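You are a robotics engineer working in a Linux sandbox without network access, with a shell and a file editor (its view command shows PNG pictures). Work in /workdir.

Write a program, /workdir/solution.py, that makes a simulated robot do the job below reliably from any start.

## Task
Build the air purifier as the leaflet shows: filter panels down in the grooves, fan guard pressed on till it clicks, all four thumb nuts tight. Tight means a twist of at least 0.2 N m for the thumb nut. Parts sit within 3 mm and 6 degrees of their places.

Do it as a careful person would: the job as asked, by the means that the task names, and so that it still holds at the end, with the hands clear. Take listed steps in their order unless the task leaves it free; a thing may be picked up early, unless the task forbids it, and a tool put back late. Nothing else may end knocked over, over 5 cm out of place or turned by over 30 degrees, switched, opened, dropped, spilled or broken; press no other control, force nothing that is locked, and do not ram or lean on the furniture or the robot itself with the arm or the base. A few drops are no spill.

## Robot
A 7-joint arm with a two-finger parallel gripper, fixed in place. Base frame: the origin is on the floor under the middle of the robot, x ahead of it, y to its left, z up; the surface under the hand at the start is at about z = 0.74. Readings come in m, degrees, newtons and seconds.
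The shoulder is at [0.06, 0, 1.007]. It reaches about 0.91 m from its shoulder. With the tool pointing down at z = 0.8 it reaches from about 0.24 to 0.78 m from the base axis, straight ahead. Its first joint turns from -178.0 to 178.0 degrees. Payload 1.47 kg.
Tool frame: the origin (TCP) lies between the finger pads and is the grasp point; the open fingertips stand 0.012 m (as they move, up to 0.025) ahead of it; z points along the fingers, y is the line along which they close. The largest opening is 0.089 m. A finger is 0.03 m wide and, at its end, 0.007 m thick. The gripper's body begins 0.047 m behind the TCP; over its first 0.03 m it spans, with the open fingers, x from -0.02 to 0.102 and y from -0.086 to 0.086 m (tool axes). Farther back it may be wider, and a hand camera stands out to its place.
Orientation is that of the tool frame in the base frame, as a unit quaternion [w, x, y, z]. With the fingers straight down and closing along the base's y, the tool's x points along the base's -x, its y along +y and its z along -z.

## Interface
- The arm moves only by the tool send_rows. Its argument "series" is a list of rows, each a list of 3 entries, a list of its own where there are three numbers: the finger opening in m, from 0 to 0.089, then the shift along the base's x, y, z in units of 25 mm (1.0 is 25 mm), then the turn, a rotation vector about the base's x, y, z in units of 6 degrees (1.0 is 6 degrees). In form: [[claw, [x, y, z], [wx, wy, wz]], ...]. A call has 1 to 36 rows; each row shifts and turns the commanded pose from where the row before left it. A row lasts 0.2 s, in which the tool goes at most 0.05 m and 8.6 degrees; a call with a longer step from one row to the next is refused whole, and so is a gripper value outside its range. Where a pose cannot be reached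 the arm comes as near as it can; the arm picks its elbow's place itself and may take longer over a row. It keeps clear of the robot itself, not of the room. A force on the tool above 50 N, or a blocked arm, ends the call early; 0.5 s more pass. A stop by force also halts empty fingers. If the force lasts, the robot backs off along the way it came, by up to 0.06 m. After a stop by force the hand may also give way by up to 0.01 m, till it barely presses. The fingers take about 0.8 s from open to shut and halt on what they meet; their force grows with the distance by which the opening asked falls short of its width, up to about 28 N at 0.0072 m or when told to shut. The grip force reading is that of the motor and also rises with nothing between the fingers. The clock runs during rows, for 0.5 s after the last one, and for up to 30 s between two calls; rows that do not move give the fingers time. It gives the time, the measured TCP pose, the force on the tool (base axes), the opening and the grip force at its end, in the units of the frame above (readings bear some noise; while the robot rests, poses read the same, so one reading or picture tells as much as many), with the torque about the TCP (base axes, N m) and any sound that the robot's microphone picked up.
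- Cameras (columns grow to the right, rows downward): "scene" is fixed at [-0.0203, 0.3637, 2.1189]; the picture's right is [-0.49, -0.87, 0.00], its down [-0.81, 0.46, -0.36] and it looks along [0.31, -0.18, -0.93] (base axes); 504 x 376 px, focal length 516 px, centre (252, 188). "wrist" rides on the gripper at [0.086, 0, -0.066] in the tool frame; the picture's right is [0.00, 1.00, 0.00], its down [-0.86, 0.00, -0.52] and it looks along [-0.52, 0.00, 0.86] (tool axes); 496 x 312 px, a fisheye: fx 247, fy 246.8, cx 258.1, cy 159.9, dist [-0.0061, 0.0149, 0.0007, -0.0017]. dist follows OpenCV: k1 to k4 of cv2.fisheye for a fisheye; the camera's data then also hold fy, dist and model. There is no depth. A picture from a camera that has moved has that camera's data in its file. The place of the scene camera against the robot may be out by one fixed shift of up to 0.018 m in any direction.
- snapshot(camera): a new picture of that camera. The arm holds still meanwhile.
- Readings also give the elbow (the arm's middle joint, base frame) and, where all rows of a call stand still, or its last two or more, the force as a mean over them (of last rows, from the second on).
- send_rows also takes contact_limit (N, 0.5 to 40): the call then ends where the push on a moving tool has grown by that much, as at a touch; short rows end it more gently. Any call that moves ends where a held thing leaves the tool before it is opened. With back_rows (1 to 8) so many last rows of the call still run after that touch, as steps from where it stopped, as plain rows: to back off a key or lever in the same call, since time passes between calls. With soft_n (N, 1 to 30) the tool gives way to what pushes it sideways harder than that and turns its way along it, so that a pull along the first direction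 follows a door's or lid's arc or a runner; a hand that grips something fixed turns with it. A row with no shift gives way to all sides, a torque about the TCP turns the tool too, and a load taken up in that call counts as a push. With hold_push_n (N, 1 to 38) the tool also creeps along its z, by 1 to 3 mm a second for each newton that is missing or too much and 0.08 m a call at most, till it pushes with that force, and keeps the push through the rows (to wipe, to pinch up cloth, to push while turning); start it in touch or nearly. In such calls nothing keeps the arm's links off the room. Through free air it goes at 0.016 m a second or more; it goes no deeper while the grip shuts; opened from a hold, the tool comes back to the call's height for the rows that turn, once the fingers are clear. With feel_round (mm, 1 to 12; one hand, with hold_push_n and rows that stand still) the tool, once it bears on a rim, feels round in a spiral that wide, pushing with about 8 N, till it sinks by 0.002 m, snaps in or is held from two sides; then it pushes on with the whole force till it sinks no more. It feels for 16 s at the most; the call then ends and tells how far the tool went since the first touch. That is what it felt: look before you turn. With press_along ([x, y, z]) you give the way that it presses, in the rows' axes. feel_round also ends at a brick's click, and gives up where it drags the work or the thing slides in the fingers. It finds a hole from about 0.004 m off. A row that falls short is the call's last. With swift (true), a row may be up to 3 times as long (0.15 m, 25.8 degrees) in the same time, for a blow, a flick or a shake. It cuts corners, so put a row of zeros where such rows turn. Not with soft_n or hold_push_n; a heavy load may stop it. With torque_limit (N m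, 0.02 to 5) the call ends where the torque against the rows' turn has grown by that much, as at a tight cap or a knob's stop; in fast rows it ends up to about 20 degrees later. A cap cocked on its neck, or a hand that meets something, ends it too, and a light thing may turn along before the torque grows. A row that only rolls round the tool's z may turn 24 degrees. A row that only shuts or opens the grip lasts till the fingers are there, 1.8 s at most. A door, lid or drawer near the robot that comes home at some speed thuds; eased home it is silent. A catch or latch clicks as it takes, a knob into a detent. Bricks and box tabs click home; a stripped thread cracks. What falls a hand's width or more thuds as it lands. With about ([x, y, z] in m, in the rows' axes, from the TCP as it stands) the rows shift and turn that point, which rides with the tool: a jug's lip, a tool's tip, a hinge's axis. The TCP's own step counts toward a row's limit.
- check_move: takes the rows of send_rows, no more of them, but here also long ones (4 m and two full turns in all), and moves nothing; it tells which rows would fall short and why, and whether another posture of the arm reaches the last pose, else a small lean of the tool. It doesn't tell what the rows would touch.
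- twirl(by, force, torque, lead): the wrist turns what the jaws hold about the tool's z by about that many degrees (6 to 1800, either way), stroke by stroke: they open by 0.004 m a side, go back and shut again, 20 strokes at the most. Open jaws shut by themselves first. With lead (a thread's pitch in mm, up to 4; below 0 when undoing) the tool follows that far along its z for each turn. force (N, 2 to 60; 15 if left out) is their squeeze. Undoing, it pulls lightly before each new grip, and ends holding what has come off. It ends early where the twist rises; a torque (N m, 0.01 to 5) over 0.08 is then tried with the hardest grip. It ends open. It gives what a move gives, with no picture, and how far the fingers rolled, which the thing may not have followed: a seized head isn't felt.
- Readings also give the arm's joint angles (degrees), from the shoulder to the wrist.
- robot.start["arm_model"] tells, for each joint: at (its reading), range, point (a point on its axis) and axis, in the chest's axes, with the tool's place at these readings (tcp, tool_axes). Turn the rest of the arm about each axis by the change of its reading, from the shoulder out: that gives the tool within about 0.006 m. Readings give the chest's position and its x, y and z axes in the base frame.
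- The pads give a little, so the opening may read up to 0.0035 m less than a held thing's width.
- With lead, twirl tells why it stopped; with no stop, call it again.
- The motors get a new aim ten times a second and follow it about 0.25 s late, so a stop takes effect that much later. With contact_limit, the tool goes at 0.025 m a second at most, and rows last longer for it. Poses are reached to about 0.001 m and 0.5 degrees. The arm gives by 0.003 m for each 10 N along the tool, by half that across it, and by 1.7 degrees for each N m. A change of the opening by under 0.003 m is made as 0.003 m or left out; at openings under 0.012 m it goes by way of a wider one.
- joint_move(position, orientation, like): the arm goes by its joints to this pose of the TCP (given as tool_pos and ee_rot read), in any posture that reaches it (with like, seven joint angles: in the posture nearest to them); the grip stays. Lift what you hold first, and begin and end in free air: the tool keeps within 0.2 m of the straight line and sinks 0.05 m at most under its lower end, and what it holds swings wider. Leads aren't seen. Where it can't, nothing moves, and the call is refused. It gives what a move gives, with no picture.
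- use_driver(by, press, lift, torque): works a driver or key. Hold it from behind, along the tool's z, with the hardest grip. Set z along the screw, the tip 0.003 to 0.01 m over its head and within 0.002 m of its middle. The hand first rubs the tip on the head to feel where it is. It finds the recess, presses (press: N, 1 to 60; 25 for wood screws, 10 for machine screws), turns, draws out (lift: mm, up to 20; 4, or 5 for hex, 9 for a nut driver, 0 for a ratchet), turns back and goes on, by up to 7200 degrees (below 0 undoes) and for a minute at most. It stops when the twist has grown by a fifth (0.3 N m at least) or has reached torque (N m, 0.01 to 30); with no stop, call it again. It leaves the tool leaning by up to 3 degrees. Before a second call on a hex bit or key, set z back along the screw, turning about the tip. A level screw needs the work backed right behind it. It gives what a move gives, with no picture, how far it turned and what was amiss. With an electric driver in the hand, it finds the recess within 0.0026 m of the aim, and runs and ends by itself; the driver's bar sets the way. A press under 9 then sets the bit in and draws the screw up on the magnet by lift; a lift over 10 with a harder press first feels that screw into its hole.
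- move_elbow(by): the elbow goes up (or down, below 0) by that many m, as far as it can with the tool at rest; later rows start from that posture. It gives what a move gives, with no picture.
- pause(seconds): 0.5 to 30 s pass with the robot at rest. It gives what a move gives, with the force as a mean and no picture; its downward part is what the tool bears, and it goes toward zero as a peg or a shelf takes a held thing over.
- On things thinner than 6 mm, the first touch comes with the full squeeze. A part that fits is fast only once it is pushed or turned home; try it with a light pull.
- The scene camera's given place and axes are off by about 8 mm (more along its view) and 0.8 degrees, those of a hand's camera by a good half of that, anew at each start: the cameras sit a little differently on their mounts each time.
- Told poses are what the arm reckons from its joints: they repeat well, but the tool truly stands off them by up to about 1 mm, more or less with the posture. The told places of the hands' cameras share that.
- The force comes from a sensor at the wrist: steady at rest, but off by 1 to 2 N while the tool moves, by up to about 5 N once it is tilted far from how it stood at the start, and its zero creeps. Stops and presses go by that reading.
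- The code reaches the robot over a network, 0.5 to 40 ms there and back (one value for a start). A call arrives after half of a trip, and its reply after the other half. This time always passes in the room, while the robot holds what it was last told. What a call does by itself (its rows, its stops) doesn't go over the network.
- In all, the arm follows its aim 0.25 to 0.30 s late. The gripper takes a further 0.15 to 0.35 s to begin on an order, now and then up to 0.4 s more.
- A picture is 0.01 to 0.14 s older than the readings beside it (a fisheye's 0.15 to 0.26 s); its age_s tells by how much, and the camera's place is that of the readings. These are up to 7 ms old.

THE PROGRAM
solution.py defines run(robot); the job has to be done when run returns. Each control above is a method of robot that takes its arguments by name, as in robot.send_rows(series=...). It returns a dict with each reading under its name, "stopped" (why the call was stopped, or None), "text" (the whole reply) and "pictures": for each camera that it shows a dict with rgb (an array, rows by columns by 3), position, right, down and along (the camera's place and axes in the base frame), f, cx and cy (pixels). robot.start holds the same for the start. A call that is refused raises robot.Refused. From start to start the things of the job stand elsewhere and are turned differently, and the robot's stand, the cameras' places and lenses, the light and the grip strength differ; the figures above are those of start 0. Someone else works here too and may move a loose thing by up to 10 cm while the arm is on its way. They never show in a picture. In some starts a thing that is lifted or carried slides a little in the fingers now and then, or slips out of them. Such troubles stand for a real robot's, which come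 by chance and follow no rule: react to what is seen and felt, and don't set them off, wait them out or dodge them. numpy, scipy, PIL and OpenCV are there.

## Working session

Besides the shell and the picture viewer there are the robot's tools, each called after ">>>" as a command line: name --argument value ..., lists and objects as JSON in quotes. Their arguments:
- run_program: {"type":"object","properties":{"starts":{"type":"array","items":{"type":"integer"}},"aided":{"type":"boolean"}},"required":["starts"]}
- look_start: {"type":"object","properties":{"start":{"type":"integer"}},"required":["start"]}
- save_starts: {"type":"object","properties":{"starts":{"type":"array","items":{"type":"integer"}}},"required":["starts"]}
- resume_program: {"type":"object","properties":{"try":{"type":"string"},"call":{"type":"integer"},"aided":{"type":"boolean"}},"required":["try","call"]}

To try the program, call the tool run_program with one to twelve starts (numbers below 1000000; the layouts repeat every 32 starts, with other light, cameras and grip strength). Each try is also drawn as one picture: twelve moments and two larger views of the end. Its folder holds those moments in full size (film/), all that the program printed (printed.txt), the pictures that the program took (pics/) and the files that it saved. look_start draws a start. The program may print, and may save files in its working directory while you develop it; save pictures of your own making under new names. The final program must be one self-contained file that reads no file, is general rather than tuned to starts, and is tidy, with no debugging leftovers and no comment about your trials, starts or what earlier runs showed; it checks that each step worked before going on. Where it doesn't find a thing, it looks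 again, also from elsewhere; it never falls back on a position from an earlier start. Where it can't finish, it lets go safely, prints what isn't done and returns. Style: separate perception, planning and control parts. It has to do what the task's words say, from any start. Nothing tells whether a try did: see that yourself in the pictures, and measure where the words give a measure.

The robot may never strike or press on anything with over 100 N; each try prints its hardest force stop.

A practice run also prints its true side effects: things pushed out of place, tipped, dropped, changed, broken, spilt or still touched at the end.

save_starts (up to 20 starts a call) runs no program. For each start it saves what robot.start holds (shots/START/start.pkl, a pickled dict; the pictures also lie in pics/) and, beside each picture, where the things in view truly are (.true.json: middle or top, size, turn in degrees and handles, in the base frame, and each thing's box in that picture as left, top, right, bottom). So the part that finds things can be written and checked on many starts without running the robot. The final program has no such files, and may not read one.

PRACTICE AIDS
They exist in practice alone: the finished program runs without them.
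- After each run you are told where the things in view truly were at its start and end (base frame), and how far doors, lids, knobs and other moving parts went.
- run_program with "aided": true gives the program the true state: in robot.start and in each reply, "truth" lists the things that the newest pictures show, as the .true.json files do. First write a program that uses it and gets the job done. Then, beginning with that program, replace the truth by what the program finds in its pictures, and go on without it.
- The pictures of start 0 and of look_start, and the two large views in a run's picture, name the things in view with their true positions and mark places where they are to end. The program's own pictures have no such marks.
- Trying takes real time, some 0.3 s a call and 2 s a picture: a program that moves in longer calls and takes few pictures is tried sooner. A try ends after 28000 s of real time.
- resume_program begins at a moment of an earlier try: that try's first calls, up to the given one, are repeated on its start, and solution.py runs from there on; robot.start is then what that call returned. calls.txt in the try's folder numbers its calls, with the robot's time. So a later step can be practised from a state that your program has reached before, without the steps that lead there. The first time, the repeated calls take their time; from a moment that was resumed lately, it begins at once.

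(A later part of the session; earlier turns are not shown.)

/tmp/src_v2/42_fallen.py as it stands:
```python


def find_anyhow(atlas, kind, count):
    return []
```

```bash
cd /workdir && cat src/30_vision.py src/35_fit.py
```

```text
# ======================================================================================
# Perception: pictures, and fitting the models' edges to them
# ======================================================================================

# What tells each look from its surroundings: one or two sets of weights on log red, green and blue,
# scaled so that a step of 1 counts as an edge. Against its own shadow a dark part shows by its cooler colour.
LOOK_WEIGHTS = np.array([[[-2.0, -1.75, -1.25], [-6.0, -2.0, 7.0]],
                         [[-6.2, 3.1, 3.1]] * 2,
                         [[-11.0, 0.0, 20.0]] * 2,
                         [[6.7, 1.3, -4.7]] * 2,
                         [[0, 0, 0]] * 2, [[0, 0, 0]] * 2])
ANY_STEP = np.array([0, 0, 0, 0, 8.4, 6.5])      # the same for looks that show by a step of any colour
GAMMA = 2.2                                      # blur is even on both sides of an edge only in linear light


class Mount:
    """Where the wrist camera is said to sit on the tool, and how it truly sits off that."""

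    def __init__(self, told):
        self.told = told
        self.error = np.eye(4)


class View:
    """A picture from the wrist camera, with the hand and what it held at that time."""

    def __init__(self, picture, mount, opening):
        self.rgb = np.asarray(picture["rgb"], np.float32)
        self.size = np.array(self.rgb.shape[1::-1])
        self.focal = np.array([picture["f"], picture["fy"]])
        self.centre, self.bend = np.array([picture["cx"], picture["cy"]]), picture["dist"]
        self.told, self.mount = camera_pose(picture), mount
        self.tool = self.told @ inverse(mount.told)
        self.carried = [Part("hand", self.tool, hand_shape(opening))]

    @property
    def camera(self):
        return self.told @ self.mount.error

    def pixels(self, local):
        """The pixels of points given in the camera's frame."""
        x, z = local[..., :2], local[..., 2:]
        radius = np.maximum(np.linalg.norm(x, axis=-1, keepdims=True), 1e-12)
        angle = np.minimum(np.arctan2(radius, z), 1.4)
        square, (k1, k2, k3, k4) = angle ** 2, self.bend
        angle = angle * (1 + square * (k1 + square * (k2 + square * (k3 + square * k4))))
        return self.centre + self.focal * x / radius * angle

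    def project(self, points):
        return self.pixels(apply(inverse(self.camera), points))

    def rays(self, pixels):
        """Unit lines of sight through the pixels, in the base frame."""
        flat = (pixels - self.centre) / self.focal
        bent = np.linalg.norm(flat, axis=-1, keepdims=True)
        angles = np.linspace(0, 1.35, 200)
        radii = (self.pixels(np.column_stack([np.sin(angles), 0 * angles, np.cos(angles)])) - self.centre)[:, 0]
        angle = np.interp(bent, radii / self.focal[0], angles)
        return np.concatenate([unit(flat) * np.sin(angle), np.cos(angle)], -1) @ self.camera[:3, :3].T

    def shows(self, pixels, margin=0.0):
        inside = ((pixels >= margin) & (pixels <= self.size - 1 - margin)).all(-1)
        return inside & (np.linalg.norm((pixels - self.centre) / self.focal, axis=-1) < 1.02 - margin / self.focal[0])

    def sees(self, point):
        """Whether the point is in the picture and not behind the hand."""
        return bool(self.shows(self.project(point), 8)) and all(self.first_hit(part, point[None]) > 1 for part in self.carried)

    def read(self, image, pixels):
        """The image's values at a two-dimensional array of pixels."""
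        return cv2.remap(image, pixels.astype(np.float32), None, cv2.INTER_LINEAR, borderMode=cv2.BORDER_REPLICATE)

    def first_hit(self, part, points):
        """Where the part lies on the lines of sight through the points; 1 is at the point."""
        into = inverse(part.pose)
        eye = apply(into, self.camera[:3, 3])
        rays = apply(into, points) - eye
        hits = np.full(len(points), np.inf)
        near = np.linalg.norm(np.cross(unit(rays), part.shape.middle - eye), axis=1) < part.shape.radius
        if near.any():
            hits[near] = part.shape.first_hit(eye, rays[near])
        return hits


def camera_pose(picture):
    axes = np.column_stack([picture["right"], picture["down"], picture["along"]])
    return pose(picture["position"], Rotation.from_matrix(axes).as_matrix())


def visible_edges(view, part, others, margin=4.0):
    """The part's edge samples that the view should show: points, pixels, outward normals, looks."""
    place, eye = part.pose, view.camera[:3, 3]
    rows = part.shape.edges_from(apply(inverse(place), eye))
    points = apply(place, rows[:, :3])
    tangent, face, out = (rows[:, k:k + 3] @ place[:3, :3].T for k in (3, 6, 9))
    look, side = rows[:, 12].astype(int), rows[:, 13]
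    sight, distance = unit(eye - points), np.linalg.norm(eye - points, axis=1)
    pixel_size = distance / view.focal[0]
    crease = (side >= 0) & ((out * sight).sum(1) > 0)
    across = unit(np.cross(tangent, sight))
    across *= np.sign((across * out).sum(1) + 1e-12)[:, None]
    side_width = np.minimum(side, 1.0) * np.abs((across * face).sum(1)) / pixel_size
    pixels = view.project(points)
    keep = ((face * sight).sum(1) > 0) & (~crease | (side_width > 2.5)) & view.shows(pixels, margin)
    keep &= np.linalg.norm(np.cross(tangent, sight), axis=1) > 0.25
    points, tangent, face, across, look, side, pixels, pixel_size = (
        a[keep] for a in (points, tangent, face, across, look, side, pixels, pixel_size))
    beyond, within = (points + across * pixel_size[:, None] * k for k in (2.5, -2.0))
    keep = view.first_hit(part, points + face * 0.2 * MM) > 0.999
    keep &= (side > 0) | np.isinf(view.first_hit(part, beyond)) | (look >= STEEL)
    for other in [*others, *view.carried]:
        if other is not part:
            hit = view.first_hit(other, beyond)
            keep &= (view.first_hit(other, within) > 0.99) & (hit > 0.99)
            if other.shape.look != WHITE:
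                keep &= np.isinf(hit) | (look != other.shape.look)
    points, tangent, across, look, pixels = (a[keep] for a in (points, tangent, across, look, pixels))
    along = unit(view.project(points + 0.1 * MM * tangent) - pixels)
    normals = np.column_stack([along[:, 1], -along[:, 0]])
    normals *= np.sign((normals * (view.project(points + 0.1 * MM * across) - pixels)).sum(1))[:, None]
    return points, pixels, normals, look


def find_edges(view, pixels, normals, look, reach):
    """Searches across each sample for an edge of its look: the offsets in pixels, and which were found."""
    if not len(pixels):
        return np.zeros(0), np.zeros(0, bool)
    offsets = np.arange(-2 * (reach + 4), 2 * (reach + 4) + 1) * 0.5
    along = np.column_stack([-normals[:, 1], normals[:, 0]])
    line = pixels[:, None] + offsets[None, :, None] * normals[:, None]
    colour = sum(view.read(view.rgb, line + k * along[:, None]) for k in (-1.0, 0.0, 1.0)) / 3
    step = -ndimage.gaussian_filter1d(np.log(colour + 12.0), 2.0, axis=1, order=1) * 6.0
    strength = np.einsum("nsc,nkc->nsk", step, LOOK_WEIGHTS[look]).max(2) + ANY_STEP[look, None] * np.linalg.norm(step, axis=2)
    peak = (strength >= np.roll(strength, 1, 1)) & (strength >= np.roll(strength, -1, 1))
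    peak &= (np.abs(offsets) <= reach + 0.5) & (strength > 1)
    merit = np.where(peak, np.sqrt(np.abs(strength)) * np.exp(-0.5 * (offsets / reach) ** 2), 0)
    best, rows = np.clip(merit.argmax(1), 6, len(offsets) - 7), np.arange(len(pixels))
    colour = colour ** GAMMA
    contrast = unit(colour[rows, best - 4] - colour[rows, best + 4])
    slope = -ndimage.gaussian_filter1d(np.einsum("nsc,nc->ns", colour, contrast), 1.6, axis=1, order=1)
    window = best[:, None] + np.arange(-3, 4)
    best = window[rows, slope[rows[:, None], window].argmax(1)]
    before, top, after = (slope[rows, best + k] for k in (-1, 0, 1))
    fraction = np.clip(0.5 * (before - after) / np.minimum(before - 2 * top + after, -1e-6), -1, 1)
    return offsets[best] + 0.5 * fraction, merit.max(1) > 0



# How far a pose may be from its guess, along and about two level axes and the upright one (m, radians).
ON_TABLE = np.array([0.05, 0.05, 1e-5, 1e-5, 1e-5, 0.5])
NEAR_BY = np.array([0.004, 0.004, 0.0003, 1e-5, 1e-5, 0.05])
UP_OR_DOWN = np.array([0.0001, 0.0001, 0.005, 1e-5, 1e-5, 1e-5])
ANYHOW = np.array([0.01, 0.01, 0.01, 0.3, 0.3, 0.3])
MOUNT_SPREAD = np.array([0.005, 0.005, 0.008, 0.01, 0.01, 0.01])
PIXEL_NOISE = 0.6


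class Sighting:
    """The edges found for one part in one view, each a line on which a model point should lie."""

    def __init__(self, view, part, others, reach):
        self.view, self.part = view, part
        points, pixels, normals, look = visible_edges(view, part, others)
        offsets, found = find_edges(view, pixels, normals, look, reach)
        self.expected = int((found | (look != CREASE)).sum())
        self.points = apply(inverse(part.pose), points[found])
        self.normals = normals[found]
        self.targets = pixels[found] + offsets[found, None] * self.normals

    def errors(self):
        return ((self.view.project(apply(self.part.pose, self.points)) - self.targets) * self.normals).sum(1)

    def linearised(self, pivot):
        """The errors in pixels, and their slopes by a motion about the pivot and by the camera's mount."""
        into, points = inverse(self.view.camera), apply(self.part.pose, self.points)
        local = apply(into, points)
        pixels = self.view.pixels(local)
        slope = np.column_stack([((self.view.pixels(local + 1e-6 * axis) - pixels) * self.normals).sum(1) * 1e6
                                 for axis in np.eye(3)])
        outer = slope @ into[:3, :3]
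        outer = outer * (self.part.kind != "hand")
        slopes = np.hstack([outer, np.cross(points - pivot, outer), -slope, -np.cross(local, slope)])
        return ((pixels - self.targets) * self.normals).sum(1), slopes


def robust_weights(errors, scale):
    return np.maximum(1 - (errors / scale) ** 2, 0) ** 2 / PIXEL_NOISE ** 2


class Fit:
    """Moves some parts as one body, and the camera's mount if given, till the models lie on the pictures' edges.

    The fingers, which ride with the camera, fix the mount at the distance of a held part.
    agreement is the share of the expected edges that then lie where the models have them;
    doubt is how loosely those edges fix the body's place on the table (m).
    """

    def __init__(self, body, views, others=(), reaches=(6, 4, 2, 2), spread=ON_TABLE, about=None, mount=None):
        scene = [*body, *(other for other in others if other not in body)]
        about = pose(body[0].position) if about is None else about
        axes = block_diag(about[:3, :3], about[:3, :3], np.eye(6))
        stiffness = axes @ np.diag(np.r_[spread, MOUNT_SPREAD if mount else np.full(6, 1e-7)] ** -2.0) @ axes.T
        if body[0].kind in ROUND:
            stiffness[3:6, 3:6] += 1e10 * np.outer(body[0].pose[:3, 2], body[0].pose[:3, 2])
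        pivot, moved = about[:3, 3], np.zeros(12)
        for reach in reaches:
            sightings = [Sighting(view, part, scene, reach) for part in body for view in views]
            fingers = [Sighting(view, view.carried[0], (), reach) for view in views if mount and reach <= 8]
            for scale in (1.5 * reach, reach, max(0.7 * reach, 1.2)):
                normal, gradient = stiffness.copy(), stiffness @ moved
                for errors, slopes in (sighting.linearised(pivot) for sighting in sightings + fingers if len(sighting.points)):
                    weighted = slopes * robust_weights(errors, scale)[:, None]
                    normal += weighted.T @ slopes
                    gradient += weighted.T @ errors
                change = -np.linalg.solve(normal, gradient)
                motion = pose(pivot + change[:3], turn(change[3:6])) @ pose(-pivot)
                pivot, moved = pivot + change[:3], moved + change
                for part in body:
                    part.pose = motion @ part.pose
                if mount:
                    mount.error = mount.error @ pose(change[6:9], turn(change[9:]))
        self.agreeing = sum(int((np.abs(sighting.errors()) < 1.2).sum()) for sighting in sightings)
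        self.expected = sum(sighting.expected for sighting in sightings)
        self.agreement = self.agreeing / max(self.expected, 12)
        variances = np.diag(np.linalg.inv(normal[np.ix_([0, 1, 5], [0, 1, 5])]))
        self.doubt = float(np.sqrt(variances @ (1, 1, body[0].shape.radius ** 2)))
```

```bash
cd /workdir && cat src/40_find.py src/42_fallen.py
```

```text
# ======================================================================================
# Perception: finding the parts on the table
# ======================================================================================

TABLE = 0.740
RACK = 0.010          # the panels stand this high in their rack
CELL = 0.003


def ramp(values, low, high):
    return np.clip((values - low) / (high - low), 0, 1)


TAN = 3      # the colour class after dark, teal and white


def tones(view):
    """The lightness, warmth and greenness of each pixel."""
    log = np.log(cv2.GaussianBlur(view.rgb, (0, 0), 0.7) + 12.0)
    return log.mean(2), log[..., 0] - log[..., 2], log[..., 1] - log[..., 0]


class Palette:
    """Tells colours apart against the table, which is the warmest of the large bright surfaces."""

    def __init__(self):
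        self.samples, self.table = [], 0.0

    def learn(self, view):
        light, warmth, _ = tones(view)
        self.samples.append(warmth[light > np.median(light)][::17])
        self.table = np.percentile(np.concatenate(self.samples), 80)

    def classes(self, view):
        """How dark, teal, white and tan each pixel is."""
        light, warmth, green = tones(view)
        table = (np.abs(warmth - self.table + 0.02) < 0.1) & (light > np.percentile(light, 40))
        if table.mean() < 0.02:
            return np.zeros((*light.shape, 4), np.float32)
        light, cool = light - np.median(light[table]), np.median(warmth[table]) - warmth
        green = green - np.median(green[table])
        teal = ramp((cool + green) / 2, 0.33, 0.5) * ramp(green, 0.18, 0.28)
        dark = np.maximum(ramp(-light, 0.9, 1.2), ramp(-light, 0.3, 0.6) * ramp(cool, 0.1, 0.2)) * (1 - teal)
        white = ramp(cool, 0.07, 0.16) * ramp(light, -0.75, -0.45) * (1 - teal)
        tan = ramp(-cool, -0.16, -0.08) * ramp(light, -1.0, -0.7)
        return np.dstack([dark, teal, white, tan]).astype(np.float32)

    def table_shows(self, view, points):
        """Whether the view shows table, or teal parts on it, at a good part of the points."""
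        classes = view.read(self.classes(view), view.project(points)[None])[0]
        return (classes[:, TAN] + classes[:, TEAL])[[view.sees(point) for point in points]].sum() > 0.15 * len(points)


def depth_map(view, parts):
    """The distance to the given parts at every other pixel."""
    pixels = np.stack(np.meshgrid(np.arange(0, view.size[0], 2), np.arange(0, view.size[1], 2)), -1)
    points = view.camera[:3, 3] + view.rays(pixels.reshape(-1, 2))
    depth = np.min([view.first_hit(part, points) for part in parts], axis=0)
    return cv2.erode(np.minimum(depth, 9).reshape(pixels.shape[:2]).astype(np.float32), np.ones((3, 3)))


class Atlas:
    """The views' colour classes, laid onto level planes where no known part hides them."""

    def __init__(self, views, palette, low, high):
        self.views, self.low, self.high = views, np.array(low[:2]), np.array(high[:2])
        self.coarse = np.ceil((self.high - self.low) / (4 * CELL)).astype(int)
        self.classes = [palette.classes(view) for view in views]
        self.depths = [depth_map(view, view.carried) for view in views]
        self.known, self.layers = [], {}

    def add(self, parts):
        if parts:
            self.known += parts
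            self.depths = [np.minimum(depth, depth_map(view, parts)) for view, depth in zip(self.views, self.depths)]
            self.layers = {}

    def layer(self, z):
        if z not in self.layers:
            x, y = np.meshgrid(*(self.low[k] + (4 * np.arange(self.coarse[k]) + 1.5) * CELL for k in (0, 1)))
            points, total, seen = np.dstack([x, y, np.full_like(x, z)]), 0.0, 0.0
            for view, classes, depth in zip(self.views, self.classes, self.depths):
                distance = np.linalg.norm(points - view.camera[:3, 3], axis=2)
                grid = cv2.resize(np.dstack([view.project(points), distance]).astype(np.float32), None, fx=4, fy=4)
                pixels, distance = grid[..., :2], grid[..., 2]
                weight = (view.shows(pixels, 2) & (view.read(depth, pixels / 2) > distance)) * (0.5 / distance) ** 3
                total, seen = total + view.read(classes, pixels) * weight[..., None], seen + weight
            self.layers[z] = (total / np.maximum(seen, 0.25)[..., None]).astype(np.float32)
        return self.layers[z]

    def scores(self, terms, size, yaw, floor):
        """How well a pattern fits at each cell. A term is a class, its sign, a height and a region."""
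        steps = np.arange(-int(size / MM / 3), int(size / MM / 3) + 1) * CELL / MM
        u, v = np.meshgrid(steps, steps)
        c, s = heading(yaw)[:2]
        result = 1.0
        for look, present, z, region in terms:
            kernel = region(c * u + s * v, c * v - s * u).astype(np.float32)
            share = cv2.filter2D(np.ascontiguousarray(self.layer(floor + z * MM)[..., look]), -1, kernel / kernel.sum(),
                                 borderType=cv2.BORDER_CONSTANT)
            result = result * np.clip(share if present else 1 - share, 0, 1)
        return result

    def candidates(self, kind, count, floor):
        size, yaws, terms = PATTERNS[kind]
        best, best_yaw = -1.0, 0.0
        for yaw in yaws:
            score = self.scores(terms, size, yaw, floor)
            best, best_yaw = np.maximum(best, score), np.where(score > best, yaw, best_yaw)
        peaks = np.argwhere((best == ndimage.maximum_filter(best, 9)) & (best > 0.04))
        peaks = sorted(peaks, key=lambda cell: -best[tuple(cell)])[:count]
        return [(best[row, column], upright(*(self.low + CELL * np.array([column, row])), floor, best_yaw[row, column]))
                for row, column in peaks]


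def ring(inner, outer):
    return lambda x, y: (np.hypot(x, y) >= inner) & (np.hypot(x, y) <= outer)


def frame(inner, outer):
    return lambda x, y: (np.maximum(abs(x), abs(y)) >= inner) & (np.maximum(abs(x), abs(y)) <= outer)


def bars(x0, x1, y0, y1, at=0):
    return lambda x, y: (abs(x - at) >= x0) & (abs(x - at) <= x1) & (abs(y) >= y0) & (abs(y) <= y1)


# For each kind: the pattern's half size (m), the yaws to try, and its terms.
PATTERNS = {
    "base": (0.15, range(0, 90, 6), [(WHITE, True, 23, frame(70, 82)), (WHITE, True, 23, ring(0, 30)),
                                     (WHITE, False, 23, frame(90, 102)), (TAN, True, 10, frame(94, 110))]),
    "deck": (0.15, range(0, 90, 6), [(WHITE, True, 8, frame(70, 82)), (WHITE, False, 8, ring(0, 24)),
                                     (WHITE, False, 8, frame(88, 100)), (DARK, False, 8, frame(88, 100))]),
    "leaflet": (0.27, range(-90, 130, 5), [(WHITE, True, 20, bars(0, 6, 0, 205, 9)),
                                           (WHITE, True, 110, bars(0, 6, 0, 205, 60)),
                                           (WHITE, False, 5, bars(0, 8, 0, 205, -14)),
                                           (WHITE, False, 40, bars(0, 12, 216, 240, 20))]),
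    "guard": (0.09, [0], [(TEAL, True, 25, ring(0, 50)), (TEAL, True, 37, ring(44, 53)), (TEAL, False, 25, ring(66, 84))]),
    "fan": (0.07, [0], [(DARK, True, 10, ring(18, 30)), (DARK, True, 10, ring(34, 42)), (DARK, False, 10, ring(52, 64)),
                        (TAN, True, 10, ring(52, 64))]),
    "panel": (0.07, range(0, 180, 5), [(TEAL, True, 88, bars(0, 54, 0, 4)), (TEAL, True, 88, bars(40, 54, 0, 4)),
                                       (TEAL, True, 45, bars(48, 55, 0, 4)), (TEAL, False, 88, bars(0, 40, 14, 22)),
                                       (TEAL, False, 88, bars(62, 70, 0, 4))]),
    "post": (0.04, [0], [(DARK, True, 10, ring(0, 11)), (DARK, True, 45, ring(0, 11)), (DARK, True, 82, ring(0, 11)),
                         (DARK, False, 82, ring(24, 34)), (TAN, True, 5, ring(24, 34))]),
    "nut": (0.04, [0], [(DARK, True, 10, ring(5, 11)), (DARK, False, 10, ring(20, 28)), (TAN, True, 10, ring(20, 28))]),
}
FOOTPRINT = {"base": 0.08, "deck": 0.08, "guard": 0.05, "fan": 0.042, "panel": 0.012, "post": 0.013, "nut": 0.012,
             "leaflet": 0.0}
SPARE_GUESSES = {"post": 8, "nut": 24}
SURE = 0.92
GOOD = {"base": 0.45, "deck": 0.45, "guard": 0.45, "fan": 0.45, "panel": 0.45, "post": 0.6, "nut": 0.5, "leaflet": 0.3}


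def nearest_views(views, part, count):
    """The views that show the part from nearest by."""
    showing = [view for view in views if view.sees(part.middle)]
    return sorted(showing, key=lambda view: np.linalg.norm(view.camera[:3, 3] - part.middle))[:count]


def settle(part, views, others, reaches=(8, 5, 3, 2)):
    """Fits a roughly placed part, a post from several turns, and tells how well it agrees."""
    trials = [part.at(part.pose @ upright(0, 0, 0, yaw)) for yaw in ((0, 30, 60) if part.kind == "post" else (0,))]
    agreements = [Fit([trial], views, others, reaches).agreement for trial in trials]
    part.pose = trials[np.argmax(agreements)].pose
    return max(agreements)


def apart(part, others):
    return all(gap(part.position, other.position) > FOOTPRINT[part.kind] + FOOTPRINT[other.kind] for other in others)


def find(atlas, kind, count, floor=None, least=None):
    """Up to so many parts of the kind that the atlas does not know yet, checked by their edges; the surest first."""
    floor = TABLE + (RACK if kind == "panel" else 0) if floor is None else floor
    merits = {}
    for score, guess in atlas.candidates(kind, count + SPARE_GUESSES.get(kind, 4), floor):
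        part, sure = Part(kind, guess), [other for other, merit in merits.items() if merit > SURE]
        if len(sure) >= count:
            break
        if apart(part, atlas.known + sure) and 0.15 < radius_of(part.position) < 1.0:
            agreement = settle(part, nearest_views(atlas.views, part, 4), atlas.known + sure)
            trace("   ", kind, score, agreement, part.position * 1000)  #dbg
            if agreement > (GOOD[kind] if least is None else least):
                merits[part] = agreement + 0.4 * score
    found = []
    for part in sorted(merits, key=merits.get, reverse=True):
        if apart(part, atlas.known + found):
            found.append(part)
    return found[:count]


# ======================================================================================
# Perception: finding a part that has fallen, however it lies
# ======================================================================================

THICKNESS = {"post": 0.05, "panel": 0.03, "deck": 0.2, "fan": 0.1, "guard": 0.125, "nut": 0.038}      # at the most


def skin(kind):
    """Points on a part's main body that have its colour, from its middle, and their normals times their areas."""
    shape, rows = SHAPES[kind], []
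    if kind in ROUND:
        radius, z0, z1 = shape.tubes[0, 3:]
        for out, share in product(map(heading, range(0, 360, 24)), (0.25, 0.75)):
            rows.append([radius * out + (z0 + share * (z1 - z0)) * EZ, out * np.pi * radius * (z1 - z0) / 15])
            rows += [[radius * share ** 0.5 * out + z * EZ, way * np.pi * radius ** 2 / 30] for z, way in ((z0, -EZ), (z1, EZ))]
    else:
        low, high = shape.boxes[0] if kind == "deck" else shape.extent
        for axis, (end, sign) in product(range(3), ((low, -1), (high, 1))):
            counts = np.where(np.arange(3) == axis, 1, np.ceil((high - low) / (0.022 if kind == "deck" else 0.011)))
            cell = (high - low) / counts
            for index in np.ndindex(*counts.astype(int)):
                point = np.where(np.arange(3) == axis, end, low + (np.array(index) + 0.5) * cell)
                hole = kind == "deck" and np.hypot(*point[:2]) < 0.05
                if not hole and not (kind == "panel" and axis == 1):
                    rows.append([point, sign * np.eye(3)[axis] * cell.prod() / cell[axis]])
    points, normals = np.array(rows).transpose(1, 0, 2)
    return (points - shape.middle).astype(np.float32), normals.astype(np.float32)


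class Hunt:
    """Searches for the poses in which a part would cover most of what has its colour and is not explained yet.

    A guess is a rotation and the place of the part's middle. One that rests lies on a level top; others lie anyhow.
    """

    def __init__(self, atlas, kind):
        self.atlas, self.kind, self.shape = atlas, kind, SHAPES[kind]
        self.points, self.normals = skin(kind)
        self.random = np.random.default_rng(len(atlas.known))
        alike = [part for part in atlas.known if part.shape.look == self.shape.look or part.kind == "leaflet"]
        self.evidence = []
        for view, classes in zip(atlas.views, atlas.classes):
            free = cv2.resize(depth_map(view, view.carried + alike), tuple(view.size), interpolation=cv2.INTER_NEAREST) > 8
            size = int(THICKNESS[kind] * view.focal[0] / max(view.camera[2, 3] - TABLE - 0.1, 0.1))
            patches = cv2.morphologyEx(classes[..., self.shape.look] * free, cv2.MORPH_TOPHAT, np.ones((size, size)))
            self.evidence.append((patches - 0.4) * free)

    def support(self, middles):
        """The height of the table, or of the base's plate or the deck, under each of the points."""
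        heights = np.full(len(middles), TABLE)
        for plate in (part for part in self.atlas.known if part.kind in ("base", "deck")):
            over = (np.abs(apply(inverse(plate.pose), middles)[:, :2]) < 0.084).all(1)
            heights[over] = np.maximum(heights[over], plate.position[2] + plate.shape.high[0, 2] + 0.5 * MM)
        return heights

    def grounded(self, rotations, middles, rests):
        below = (rotations[:, 2] @ (self.shape.hull - self.shape.middle).T).min(1)
        z = self.support(middles) - below if rests else np.maximum(middles[:, 2], TABLE - below)
        return np.column_stack([middles[:, :2], z])

    def scores(self, rotations, middles):
        """The solid angle of the evidence that each guess covers, less that of what speaks against it."""
        rotations, total = rotations.astype(np.float32).transpose(0, 2, 1), 0.0
        points, normals = self.points @ rotations + middles[:, None].astype(np.float32), self.normals @ rotations
        for view, evidence, depth in zip(self.atlas.views, self.evidence, self.atlas.depths):
            rays = points - view.camera[:3, 3]
            distance, pixels = np.linalg.norm(rays, axis=2), view.project(points)
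            seen = view.shows(pixels) & (view.read(depth, pixels / 2) > distance - 0.01)
            total += (np.maximum(-(rays * normals).sum(2), 0) / distance ** 3 * seen * view.read(evidence, pixels)).sum(1)
        return total

    def first_guesses(self, rests, count):
        """Guesses that each put some point of the part on the line of sight through a piece of evidence."""
        eyes, rays = [], []
        for view, evidence in zip(self.atlas.views, self.evidence):
            rays.append(view.rays(np.argwhere(evidence > 0.2)[:, ::-1].astype(float)))
            eyes.append(np.tile(view.camera[:3, 3], (len(rays[-1]), 1)))
        eyes, rays = np.vstack([*eyes, EZ]), np.vstack([*rays, -EZ])
        chosen = self.random.choice(np.flatnonzero(rays[:, 2] < -0.3), count)
        tilts = np.array(RESTING.get(self.kind, [(0, 0)]))
        angles = np.column_stack([self.random.choice(tilts, count), self.random.uniform(0, 360, count)])
        rotations = (Rotation.from_euler("xyz", angles, degrees=True) if rests else Rotation.random(count, self.random)).as_matrix()
        offsets = np.einsum("nij,nj->ni", rotations, self.random.choice(self.points, count))
        middles = self.grounded(rotations, np.zeros((count, 3)), False)
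        middles[:, 2] += self.random.choice([0, 0, 0, 0.008, PLATE_TOP, DECK_TOP] if rests else np.linspace(0, 0.4, 20) ** 2, count)
        reach = (middles[:, 2] + offsets[:, 2] - eyes[chosen, 2]) / rays[chosen, 2]
        middles = self.grounded(rotations, eyes[chosen] + reach[:, None] * rays[chosen] - offsets, rests)
        inside = ((middles[:, :2] > self.atlas.low) & (middles[:, :2] < self.atlas.high)).all(1)
        return rotations[inside], middles[inside]

    def guesses(self, rests, chains=48, tries=24):
        """The best first guesses, a few at each place, each improved by smaller and smaller random steps."""
        rotations, middles = self.first_guesses(rests, 6000)
        kept = []
        for index in np.argsort(-self.scores(rotations, middles)) if len(middles) else ():
            if len(kept) < chains and (np.linalg.norm(middles[kept] - middles[index], axis=1) < self.shape.radius).sum() < 12:
                kept.append(index)
        rotations, middles, scores = rotations[kept], middles[kept], []
        for size in np.geomspace(0.3, 0.02, 12) if kept else ():
            steps = self.random.normal(0, size, (len(kept), tries, 6)) * (1, 1, 1, not rests, not rests, 1)
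            steps[:, 0] = 0
            steps = steps.reshape(-1, 6)
            rotations = turn(steps[:, 3:]) @ np.repeat(rotations, tries, 0)
            middles = self.grounded(rotations, np.repeat(middles, tries, 0) + 0.5 * self.shape.radius * steps[:, :3], rests)
            scores = self.scores(rotations, middles)
            best = scores.reshape(-1, tries).argmax(1) + tries * np.arange(len(kept))
            rotations, middles, scores = rotations[best], middles[best], scores[best]
        return [(score, Part(self.kind, pose(middle, rotation) @ pose(-self.shape.middle)))
                for score, rotation, middle in zip(scores, rotations, middles) if score > 0]


def same_pose(part, other, within):
    """Whether two parts of a kind fill the same room."""
    a, b = (apply(each.pose, [(0, 0, 0), 2 * each.shape.middle]) if each.kind in ROUND else each.corners for each in (part, other))
    return np.linalg.norm(a[:, None] - b, axis=2).min(1).max() < within and (part.kind not in ROUND or a[0] @ EZ - b[0, 2] < within)


def find_anyhow(atlas, kind, phantoms):
    """Parts of the kind in any pose, checked by their edges; the surest first."""
    hunt, merits = Hunt(atlas, kind), {}
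    for rests in (True, False):
        tried = []
        for score, part in sorted(hunt.guesses(rests), key=lambda guess: -guess[0]):
            if len(tried) < 24 and not any(same_pose(part, other, 0.003) for other in tried):
                tried.append(part.at(part.pose))
                fit = Fit([part], nearest_views(atlas.views, part, 4), atlas.known, (5, 3, 2, 2),
                          ON_TABLE if rests else ANYHOW, pose(part.middle))
                trace("    anyhow", kind, rests, score * 1000, fit.agreement, fit.agreeing, part.middle * 1000, versus(part))  #dbg
                if fit.agreement > 0.55 and fit.agreeing > 40 and not any(same_pose(part, other, 0.004) for other in phantoms):
                    part.askew = not rests
                    merits[part] = fit.agreeing * fit.agreement ** 2 * (1.25 if rests else 1)
    found = []
    for part in sorted(merits, key=merits.get, reverse=True):
        if all(np.linalg.norm(part.middle - other.middle) > part.shape.radius for other in found):
            found.append(part)
    return found
```

```bash
cd /workdir && cat src/45_scene.py src/50_reach.py src/55_grasp.py
```

```text
# ======================================================================================
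# Perception: keeping track of the parts
# ======================================================================================

COUNTS = {"base": 1, "leaflet": 1, "deck": 1, "guard": 1, "panel": 4, "fan": 1, "post": 4, "nut": 4}
# How a part may shift in the fingers: across the line along which they close, along it, and upward.
IN_FINGERS = {"panel": np.array([0.0005, 0.0001, 0.005, 1e-5, 0.03, 1e-5]),
              "deck": np.array([0.0005, 0.0005, 0.005, 0.04, 0.04, 0.01])}
IN_SEAT = np.array([0.0007, 0.0007, 0.005, 1e-5, 1e-5, 0.01])


def prior(found, expected):
    """Of two poses that a picture cannot tell apart, the one nearer to where it is expected weighs more."""
    return 1 - 15 * np.linalg.norm(found[:3, 3] - expected[:3, 3])


class Scene:
    """The parts that stand on the table or are built in."""

    def __init__(self):
        self.parts, self.racks, self.places, self.palette = [], [], [], Palette()

    def all(self, kind):
        return [part for part in self.parts if part.kind == kind]

    def loose(self, kind=None):
        return [part for part in self.parts if part.seat is None and part.kind in SEATS and kind in (None, part.kind)]

    def missing(self, kind):
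        return COUNTS[kind] - len(self.all(kind))

    @property
    def base(self):
        return self.all("base")[0]

    @property
    def assembly(self):
        return [self.base] + [part for part in self.parts if part.seat is not None]

    def without(self, part):
        return [other for other in self.parts if other is not part]

    def free_seats(self, kind):
        taken = [part.seat for part in self.all(kind)]
        return {number: self.base.pose @ seat for number, seat in enumerate(SEATS[kind]) if number not in taken}

    def spots(self):
        """Points that must be table, since they lie among places where parts have stood."""
        hull = cv2.convexHull(np.array(self.places, np.float32))
        grid = product(np.arange(-0.3, 0.8, 0.025), np.arange(-0.7, 0.7, 0.025))
        return [np.array(spot) for spot in grid if cv2.pointPolygonTest(hull, spot, False) > 0] + self.places

    def take_in(self, views, low, high):
        """Checks the loose parts against the views, and looks in the area for those that are missing."""
        for part in self.loose():
            if self.confirm(part, nearest_views(views, part, 3)) is False:
                self.parts.remove(part)
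        atlas = Atlas(views, self.palette, low, high)
        atlas.add(list(self.parts))
        for search in (self.find_standing, self.find_seated, self.find_fallen):
            for kind in COUNTS:
                if self.missing(kind):
                    found = search(atlas, kind)[:self.missing(kind)]
                    atlas.add(found)
                    self.parts += found

    def find_standing(self, atlas, kind):
        found = find(atlas, kind, self.missing(kind))
        self.places += [part.position[:2] for part in found if kind != "leaflet"]
        self.racks += [Part("rack", part.pose) for part in found if kind == "panel"]
        return found

    def find_seated(self, atlas, kind):
        found = []
        for number, place in self.free_seats(kind).items() if kind in SEATS else ():
            part = Part(kind, shifted(place, RESTS_AT[kind] * EZ))
            if self.sits(part, nearest_views(atlas.views, part, 4), 0.62):
                part.seat = number
                found.append(part)
        return found

    def find_fallen(self, atlas, kind):
        return find_anyhow(atlas, kind, self.missing(kind)) if kind in SEATS else []

    def confirm(self, part, views, reaches=(6, 4, 2, 2)):
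        """Corrects a part's place on the table by the views; False if it is not there, None if they do not tell."""
        trial = part.at(part.pose)
        fit = Fit([trial], views, self.without(part), reaches, ON_TABLE * (0.25, 0.25, 1, 1, 1, 0.4), pose(part.middle))
        trace("  confirm", part.kind, fit.agreement, fit.expected, diff(trial.pose, part.pose), versus(trial))  #dbg
        if fit.expected < 20:
            return None
        if fit.agreement < 0.42:
            return False
        part.pose = trial.pose
        return True

    def sits(self, part, views, least=0.5):
        """Whether the views show the part in its pose, and not above it."""
        trials = [part.at(shifted(part.pose, rise * EZ)) for rise in (0.0, 0.004, 0.008)]
        fits = [Fit([trial], views, self.without(part), (4, 3, 2), IN_SEAT) for trial in trials]
        fit, trial = max(zip(fits, trials), key=lambda pair: pair[0].agreeing * prior(pair[1].pose, part.pose))
        trace("  sits", part.kind, fit.agreement, fit.expected, diff(trial.pose, part.pose), versus(trial))  #dbg
        return fit.agreement > least and trial.position[2] - part.position[2] < 0.003

    def fit_assembly(self, views, reaches=(6, 4, 2, 2), spread=NEAR_BY, motion=np.eye(4)):
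        """Fits what is built so far as one body; returns the fit and the motion that it asks for."""
        motion = shifted(motion, (TABLE - (motion @ self.base.pose)[2, 3]) * EZ)
        copies = [part.at(motion @ part.pose) for part in self.assembly]
        lead = [part for part in copies if part.kind in ("deck", "guard", "nut")] or copies
        others = copies + [part for part in self.parts if part not in self.assembly]
        before = lead[0].pose
        fit = Fit(lead, views, others, reaches, spread)
        trace("  assembly", fit.agreement, fit.expected, fit.doubt * 1000, diff(lead[0].pose, before), versus(lead[0]))  #dbg
        return fit, lead[0].pose @ inverse(before) @ motion

    def correct_assembly(self, views, doubt):
        """Corrects the pose of what is built so far if the views fix it that well, and tells so."""
        fit, motion = self.fit_assembly(views)
        return fit.doubt < doubt and self.move_assembly(fit, motion)

    def find_assembly(self, views):
        """Looks for what is built so far round its last place; tells whether it was found."""
        lead = ([part for part in self.assembly if part.kind == "deck"] or [self.base])[0]
        atlas = Atlas(views, self.palette, lead.position - 0.3, lead.position + 0.3)
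        motions = [np.eye(4)]
        for _, guess in atlas.candidates(lead.kind, 5, lead.position[2]):
            turned = wrap(yaw_of(guess) - yaw_of(lead.pose), 90) + yaw_of(lead.pose)
            motions.append(upright(*guess[:3, 3], turned) @ inverse(lead.pose))
        fits = [self.fit_assembly(views, (14, 8, 5, 3, 2), ON_TABLE, motion) for motion in motions]
        return self.move_assembly(*max(fits, key=lambda result: result[0].agreement))

    def move_assembly(self, fit, motion):
        if fit.agreement > 0.55:
            for part in self.assembly:
                part.pose = motion @ part.pose
        return fit.agreement > 0.55

    def fit_held(self, view):
        """The pose of the part in the hand, which may have slid down in the fingers."""
        held = view.carried[1]
        start, results = held.pose, []
        about = upright(*apply(view.tool, 0.015 * EZ), azimuth(view.tool[:3, 1]) - 90)
        for slide in (0.0, 0.003, 0.006, 0.009, 0.012):
            held.pose = shifted(start, -slide * EZ)
            fit = Fit([held], [view], self.parts, (5, 3, 2, 2), IN_FINGERS.get(held.kind, UP_OR_DOWN), about)
            results.append((fit.agreeing * prior(held.pose, start), fit.agreement, held.pose))
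            if fit.agreement > 0.8:
                break
        _, agreement, best = max(results, key=lambda result: result[0])
        held.pose = best if agreement > 0.45 else start
        trace("  held", len(results), agreement, fit.expected, diff(held.pose, start), versus(held))  #dbg
        return held.pose

# ======================================================================================
# Planning: reach and paths
# ======================================================================================

SHOULDER = np.array([0.06, 0.0, 1.007])
WRIST_BACK, WRIST_SIDE = 0.247, 0.076      # the wrist's centre lies behind the TCP and off its axis
LONGEST, SHORTEST = 0.632, 0.125           # the span from shoulder to wrist that is used
WRIST_RANGE, LEAN_RANGE = 140.0, 72.0
DOWN = np.diag([-1.0, 1.0, -1.0])


def tool_down(position, yaw, lean=(0, 0, 0)):
    """The tool pointing down, turned by yaw and then leant by a rotation vector (radians)."""
    return pose(position, turn(lean) @ turn(EZ * np.radians(yaw)) @ DOWN)


def lean_of(tool):
    axis = np.cross(-EZ, tool[:3, 2])
    return unit(axis) * np.arctan2(np.linalg.norm(axis), -tool[2, 2])


def tool_yaw(tool):
    return yaw_of(turn(-lean_of(tool)) @ tool[:3, :3] @ DOWN)


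def bearing(point):
    return azimuth(point[:2] - SHOULDER[:2])


def radius_of(point):
    return gap(point, SHOULDER)


def at_bearing(angle, radius, z):
    return np.array([*SHOULDER[:2], z]) + radius * heading(angle)


def wrist_angle(tool):
    """How far the hand is turned from the middle of its range, where the camera is outermost."""
    return wrap(tool_yaw(tool) - bearing(tool[:3, 3]) - 180)


def wrist_centre(tool):
    axis = tool[:3, 2]
    flange = tool[:3, 3] - WRIST_BACK * axis
    return flange - WRIST_SIDE * unit(flange - SHOULDER - ((flange - SHOULDER) @ axis) * axis)


def span(tool):
    """The distance from the shoulder to the wrist's centre that the pose needs."""
    return float(np.linalg.norm(wrist_centre(tool) - SHOULDER))


def reachable(tool):
    return (-tool[2, 2] > np.cos(np.radians(LEAN_RANGE)) and SHORTEST < span(tool) < LONGEST
            and abs(wrist_angle(tool)) < WRIST_RANGE)


def drawn_in(tool):
    """The pose, moved toward the robot as far as the arm needs."""
    while span(tool) > LONGEST and radius_of(tool[:3, 3]) > 0.2:
        tool = shifted(tool, -0.003 * heading(bearing(tool[:3, 3])))
    return tool


def line(start, end, step=0.04, step_turn=8.0):
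    """Poses on the straight way from start to end, without the start."""
    shift, rotation = end[:3, 3] - start[:3, 3], rotvec(end @ inverse(start))
    count = int(max(1, np.ceil(np.linalg.norm(shift) / step), np.ceil(np.degrees(np.linalg.norm(rotation)) / step_turn)))
    return [pose(start[:3, 3] + share * shift, turn(share * rotation) @ start[:3, :3])
            for share in np.arange(1, count + 1) / count]


def nearest_between(start, end, tool):
    """The start pose, moved along the line toward the end as far as the tool has got."""
    way = unit(end[:3, 3] - start[:3, 3])
    return shifted(start, way * ((tool[:3, 3] - start[:3, 3]) @ way))


def arc(start, end, start_wrist):
    """Poses round the robot from start to end, the hand turning the way that its range allows."""
    a, b = (np.array([bearing(t[:3, 3]), radius_of(t[:3, 3]), t[2, 3], wrist, *lean_of(t)])
            for t, wrist in ((start, start_wrist), (end, wrist_angle(end))))
    change = b - a
    way = np.linalg.norm([np.radians(change[0]) * max(a[1], b[1]), change[1]])
    swing = np.hypot(change[0] + change[3], np.degrees(np.linalg.norm(change[4:])))
    count = int(max(1, np.ceil(way / 0.02), np.ceil(swing / 7.5)))
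    states = [a + change * share for share in np.arange(1, count) / count]
    return [start, *(tool_down(at_bearing(*s[:3]), s[0] + s[3] + 180, s[4:]) for s in states), end]


def at_height(tool, height):
    return drawn_in(shifted(tool, (height - tool[2, 3]) * EZ))


def lift(tool, start, end):
    """Poses over or under the tool's, from one height to another, without the first."""
    count = int(np.ceil(abs(end - start) / 0.02 - 1e-6))
    return [at_height(tool, height) for height in np.linspace(start, end, count + 1)[1:]]


# ======================================================================================
# Planning: room for the hand, grasps and places
# ======================================================================================

MARGINS = (0.002, 0.005, 0.009, 0.016)
HEADROOM = 0.018          # what the hand and its load keep over everything on their way, besides the margins
HIGHEST = 1.2
REGRASP_COST = 8.0


def box_points(low, high, step):
    """Points on the faces of a box (mm), in m."""
    axes = [np.linspace(a, b, int(np.ceil(abs(b - a) / step)) + 1) for a, b in zip(low, high)]
    points = np.stack(np.meshgrid(*axes, indexing="ij"), -1).reshape(-1, 3)
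    return points[(np.isclose(points, low) | np.isclose(points, high)).any(1)] * MM


@lru_cache(maxsize=None)
def hand_points(*openings):
    """Points on the gripper's body, the camera and the fingers at the openings, in the tool's frame."""
    boxes = [((-20, -50, -47), (20, 50, -77), 9), ((-42, -52, -77), (42, 52, -260), 14),
             ((20, -10, -58), (70, 10, -90), 9), ((68, -17, -47), (103, 17, -90), 9)]
    for opening, sign in product(openings, (1, -1)):
        half, tip = opening / 2 / MM, fingertip_reach(opening) / MM
        boxes += [((-15, sign * half, tip), (15, sign * (half + 8), tip - 18), 6),
                  ((-15, sign * half, tip - 18), (15, sign * (half + 13), tip - 40), 7),
                  ((-18, sign * half, tip - 40), (18, sign * (half + 41), tip - 80), 9)]
    return np.vstack([box_points(*box) for box in boxes])


WRIST_POINTS = 0.06 * unit(box_points((-1, -1, -1), (1, 1, 0), 0.25))


def swept(tool, points):
    """Points of the tool's frame, and points on the wrist, in the base frame."""
    return np.vstack([apply(tool, points), wrist_centre(tool) + WRIST_POINTS])


def solid_corners(part):
    """Sets of points whose hulls hold the part."""
    shape, ways = part.shape, np.array([heading(angle)[:2] for angle in range(0, 361, 20)])
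    solids = [list(product(*zip(low, high))) for low, high in zip(shape.low, shape.high)]
    for x, y, inner, outer, *ends in shape.tubes:
        for sector in [ways[k:k + 2] for k in range(len(ways) - 1)] if inner else [ways]:
            solids.append([[*((x, y) + radius * way), z] for way in sector for radius in (inner, outer) for z in ends])
    return [apply(part.pose, points) for points in solids]


class Relief:
    """The heights of what stands on the table, grown by each of the margins."""

    LOW, SIZE, STEP = np.array([-0.5, -1.0]), (1000, 800), 0.002

    def __init__(self, parts):
        height = np.zeros(self.SIZE, np.float32)
        for points in sorted((s for part in parts for s in solid_corners(part)), key=lambda s: s[:, 2].max()):
            outline = cv2.convexHull(np.round((points[:, :2] - self.LOW) / self.STEP).astype(np.int32))
            cv2.fillConvexPoly(height, outline, float(points[:, 2].max()))
        self.grown = []
        for margin in MARGINS:
            size = 2 * int(round(margin / self.STEP)) + 1
            grown = cv2.dilate(height, cv2.getStructuringElement(cv2.MORPH_ELLIPSE, (size, size)))
            self.grown.append(np.maximum(grown + min(margin, 0.006), TABLE + 0.0015))

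    def overlaps(self, points):
        """How far the points would have to rise to keep each of the margins."""
        cells = np.round((points[:, :2] - self.LOW) / self.STEP).astype(int)
        rows, columns = np.clip(cells[:, ::-1], 0, np.array(self.SIZE) - 1).T
        return np.array([(grown[rows, columns] - points[:, 2]).max() for grown in self.grown])

    def room(self, points):
        """How many of the margins the points keep."""
        return int((self.overlaps(points) < 0).sum())


def plan_route(start, end, wrist, points, relief, loaded):
    """The way between two poses on which the given points of the tool's frame stay well above everything.

    An empty hand goes high; a load is raised no sooner, and kept up no longer, than it has to be.
    """
    def least_height(tool):
        height = TABLE + (0.0 if loaded else 0.125)
        for _ in range(5):
            lacking = relief.overlaps(swept(at_height(tool, height), points))[-1] + HEADROOM
            if lacking > 0:
                height = min(height + 0.005 * np.ceil(lacking / 0.005), HIGHEST)
        return height

    stations = arc(start, end, wrist)
    needs = np.array([least_height(tool) for tool in stations])
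    needs[[0, -1]] = np.maximum(needs[[0, -1]], (start[2, 3], end[2, 3]))
    needs = np.minimum(np.maximum.accumulate(needs), np.maximum.accumulate(needs[::-1])[::-1]) if loaded else needs * 0 + needs.max()
    path, height = [start], start[2, 3]
    for here, there, level in zip(stations, stations[1:], np.maximum(needs[:-1], needs[1:])):
        path += lift(here, height, level) + [at_height(there, level)]
        height = level
    return path + lift(end, height, end[2, 3])


class Grasp:
    """A way to hold a part: the tool's pose in the part's frame, and the openings that go with it.

    A part can be built in only from a firm grasp. From any other it is put down, in the resting pose, and taken anew.
    """

    def __init__(self, hold, width, opening, cost, firm=False, resting=np.eye(4), roll=0.0):
        self.hold, self.width, self.opening, self.cost = hold, width, opening, cost
        self.firm, self.resting = firm, resting
        self.across = hold[:3, :3] @ turn(-EX * np.radians(roll)) @ EY      # the normal of the faces that are held


def pinch(at, yaw, width, lean=0.0, pad=(0.0, 0.0), roll=0.0):
    """The tool with the fingers' lowest corner at the height of a point, and a spot of the pads over it.

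    The tool leans about the line along which the fingers close, the camera upward.
    The spot is given by its x in the tool's frame and its distance from the fingertips.
    """
    rotation = turn(EZ * np.radians(yaw)) @ DOWN @ turn(EY * np.radians(lean)) @ turn(EX * np.radians(roll))
    tip = fingertip_reach(width)
    position = np.asarray(at) - rotation @ (pad[0], 0, tip - pad[1])
    position[2] = at[2] - min((rotation @ (x, 0, tip))[2] for x in (-0.015, 0.015))
    return pose(position, rotation)


def nip(yaw, width, lean, past, height):
    """The leaning tool, with the middle of its fingertips so far past the part's axis and so high."""
    rotation = turn(EZ * np.radians(yaw)) @ DOWN @ turn(EY * np.radians(lean))
    forward = rotation[:, 2]
    return pose(past * unit(forward * (1, 1, 0)) + height * EZ - fingertip_reach(width) * forward, rotation)


def post_grasps():
    for yaw, lean, twist in product(range(0, 360, 90), range(0, 71, 5), (0, -12, 12, -24, 24)):
        at = (0.062 - 0.010 * np.sin(np.radians(lean))) * EZ
        if not twist:
            yield Grasp(pinch(at, yaw, 0.028, lean, (0, 0.014)), 0.028, 0.044, lean / 20, lean <= 30)
        if lean >= 30:
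            grasp = Grasp(pinch(at, yaw + twist, 0.028, lean, (0, 0.008)), 0.028, 0.052, lean / 20 + abs(twist) / 8 + 0.6)
            grasp.across = heading(yaw + 90)
            yield grasp
    for yaw, lean, height in product(range(0, 360, 90), (-60, -45, -30, 55, 65), (0.055, 0.072, 0.040)):
        if lean > -60 or height > 0.05:
            past = 0.010 - 0.015 * np.cos(np.radians(lean))
            yield Grasp(nip(yaw, 0.028, lean, past, height), 0.028, 0.044, 2 + abs(height - 0.055) * 40)


def panel_grasps():
    for yaw, lean, roll, along in product((0, 180), range(-30, 46, 15), (0, -2, 2, -4, 4, -7, 7), (0, -0.015, 0.015)):
        hold = pinch((along, 0, 0.067 - 0.006 * abs(np.sin(np.radians(lean)))), yaw, 0.012, lean, (0, 0.012), roll)
        yield Grasp(hold, 0.012, 0.028, abs(lean) / 12 + abs(roll) / 1.5 + abs(along) * 80, True, roll=roll)
    for yaw, lean, depth in product((0, 180), (-60, -45, -30, -15, 15, 30, 45, 60), (0.024, 0.014)):
        hold = nip(yaw, 0.012, lean, depth - 0.056, 0.089 - depth)
        yield Grasp(hold, 0.012, 0.028, 3 + abs(lean) / 30 + (0.024 - depth) * 150)


def deck_grasps():
    for angle, side in product(range(0, 360, 15), (90, -90)):
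        at = 0.0471 * heading(angle) + 0.012 * EZ
        yield Grasp(pinch(at, angle + side, 0.005), 0.005, 0.020, abs(wrap(angle, 90)) / 60, True)


def round_grasps(width, lowest):
    for yaw, lean in product(range(0, 360, 15), range(0, 61, 5)):
        hold = pinch(lowest * EZ, yaw, width, lean, (-0.012 * min(1, lean / 45), 0.003 * min(1, lean / 15)))
        yield Grasp(hold, width, width + 0.016, lean / 15, lean == 0)


def nut_grasps():
    """Also those that set a nut up from its side, and that lay one that is upside down on its side."""
    yield from round_grasps(0.026, 0.0035)
    for yaw in range(0, 360, 10):
        yield Grasp(nip(yaw, 0.026, 60, 0.003, 0.015), 0.026, 0.042, 4)
        yield Grasp(nip(yaw, 0.026, -30, -0.0025, 0.010), 0.026, 0.042, 4.5)
        on_side = pose(0.0175 * EZ, turn(-heading(yaw + 90) * np.pi / 2))
        yield Grasp(nip(yaw, 0.026, 155, 0.001, 0.0075), 0.026, 0.042, 4 + REGRASP_COST, resting=on_side)


GRASPS = {kind: sorted(grasps, key=lambda grasp: grasp.cost) for kind, grasps in {
    "post": post_grasps(), "panel": panel_grasps(), "deck": deck_grasps(), "fan": round_grasps(0.032, 0.021),
    "guard": round_grasps(0.030, 0.0405), "nut": nut_grasps()}.items()}


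def way_off(tool):
    """The way in which the fingers leave a part: upward, but along their pads."""
    return unit(EZ - tool[2, 1] * tool[:3, 1])


def backed_off(tool, part, clearance):
    """The tool, moved off the part till the fingertips are so far clear of it."""
    way, tips = way_off(tool), apply(tool, [(x, 0, fingertip_reach(0.02)) for x in (-0.015, 0.015)])
    return drawn_in(shifted(tool, way * ((part.corners @ way).max() + clearance - (tips @ way).min())))


def pose_cost(tool, grasp, relief, rise):
    """What speaks against a pose of the tool that is come to from so much higher up."""
    if not (reachable(tool) and reachable(shifted(tool, rise * EZ))):
        return np.inf
    room = relief.room(swept(tool, hand_points(grasp.width, grasp.opening)))
    stretch = ramp(span(tool), LONGEST - 0.015, LONGEST)
    return (np.inf, 6.0, 2.0, 0.6, 0.0)[room] + (wrist_angle(tool) / 120) ** 4 + stretch + 2 * (1 + tool[2, 2])


def best_placing(kind, hold, grasp, places, relief):
    """The cheapest way to put a held part on one of the places: its cost, the place's number and the turn."""
    options = [(pose_cost(place @ upright(0, 0, 0, yaw) @ hold, grasp, relief, ENTRY[kind] + 0.015), number, yaw)
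               for number, place in places.items() for yaw in range(0, 360, SYMMETRY[kind])]
    return min(options, default=(np.inf, None, 0))


def plan_grasp(part, places, relief):
    """The cheapest grasp, with its cost and the part's pose that it goes with."""
    best = np.inf, None, part.pose
    for grasp, twin in product(GRASPS[part.kind], part.twins()):
        if grasp.cost >= best[0]:
            break
        cost = grasp.cost + pose_cost(twin @ grasp.hold, grasp, relief, 0.035)
        if cost < best[0]:
            onward = best_placing(part.kind, grasp.hold, grasp, places, relief)[0] if grasp.firm else np.inf
            best = min(best, (cost + min(onward, REGRASP_COST), grasp, twin), key=lambda option: option[0])
    return best


def free_spot(part, hold, grasp, spots, relief):
    """A pose on the table, well within reach, to put a held part down in."""
    low, high = part.shape.extent
    around = apply(grasp.resting, box_points(low / MM - (14, 14, 0), high / MM + (14, 14, 0), 12)) * (1, 1, 0) + 0.005 * EZ
    turned = tool_yaw(part.pose @ hold) - tool_yaw(grasp.resting @ hold) - bearing(part.position)
    options = []
    for spot, yaw in product([spot for spot in spots if 0.3 < radius_of(spot) < 0.68], range(-180, 180, 30)):
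        frame = upright(*spot, TABLE, turned + bearing(spot) + yaw)
        room = relief.room(apply(frame, around))
        if room:
            cost = pose_cost(frame @ grasp.resting @ hold, grasp, relief, 0.035) + 1.5 * (len(MARGINS) - room)
            cost += 4 * gap(spot, part.position) + abs(yaw) / 150 + 40 * max(radius_of(spot) - 0.6, 0)
            options.append((cost, frame @ grasp.resting))
    cost, place = min(options, key=lambda option: option[0], default=(np.inf, None))
    return place if cost < np.inf else None


def squeezed(part, tool, grasp):
    """The part's pose once the fingers have closed on it, which turns it to their faces and centres it."""
    closing, middle = tool[:3, 1], apply(grasp.hold, (fingertip_reach(grasp.width) - 0.01) * EZ)
    pivot = apply(part.pose, middle)
    rotation = turn(np.cross(part.pose[:3, :3] @ grasp.across, closing))
    return pose(pivot + closing * ((tool[:3, 3] - pivot) @ closing), rotation) @ pose(-pivot) @ part.pose


def star(radius, points, twists):
    """Strokes that pass close by a centre: their ends (x, y), each with a turn in degrees."""
    step = 180 - 360 / points
    return [np.array([*radius * heading(k * step)[:2], twists[k % len(twists)]]) for k in range(points)]


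STROKES = (star(0.0012, 12, (0,)) + star(0.0016, 12, (0.4, 0.4, 0.4, -0.4, -0.4, -0.4))
           + star(0.0024, 16, (0, 0, 0.8, 0.8, 0, 0, -0.8, -0.8)) + star(0.0038, 20, (0,)))
```

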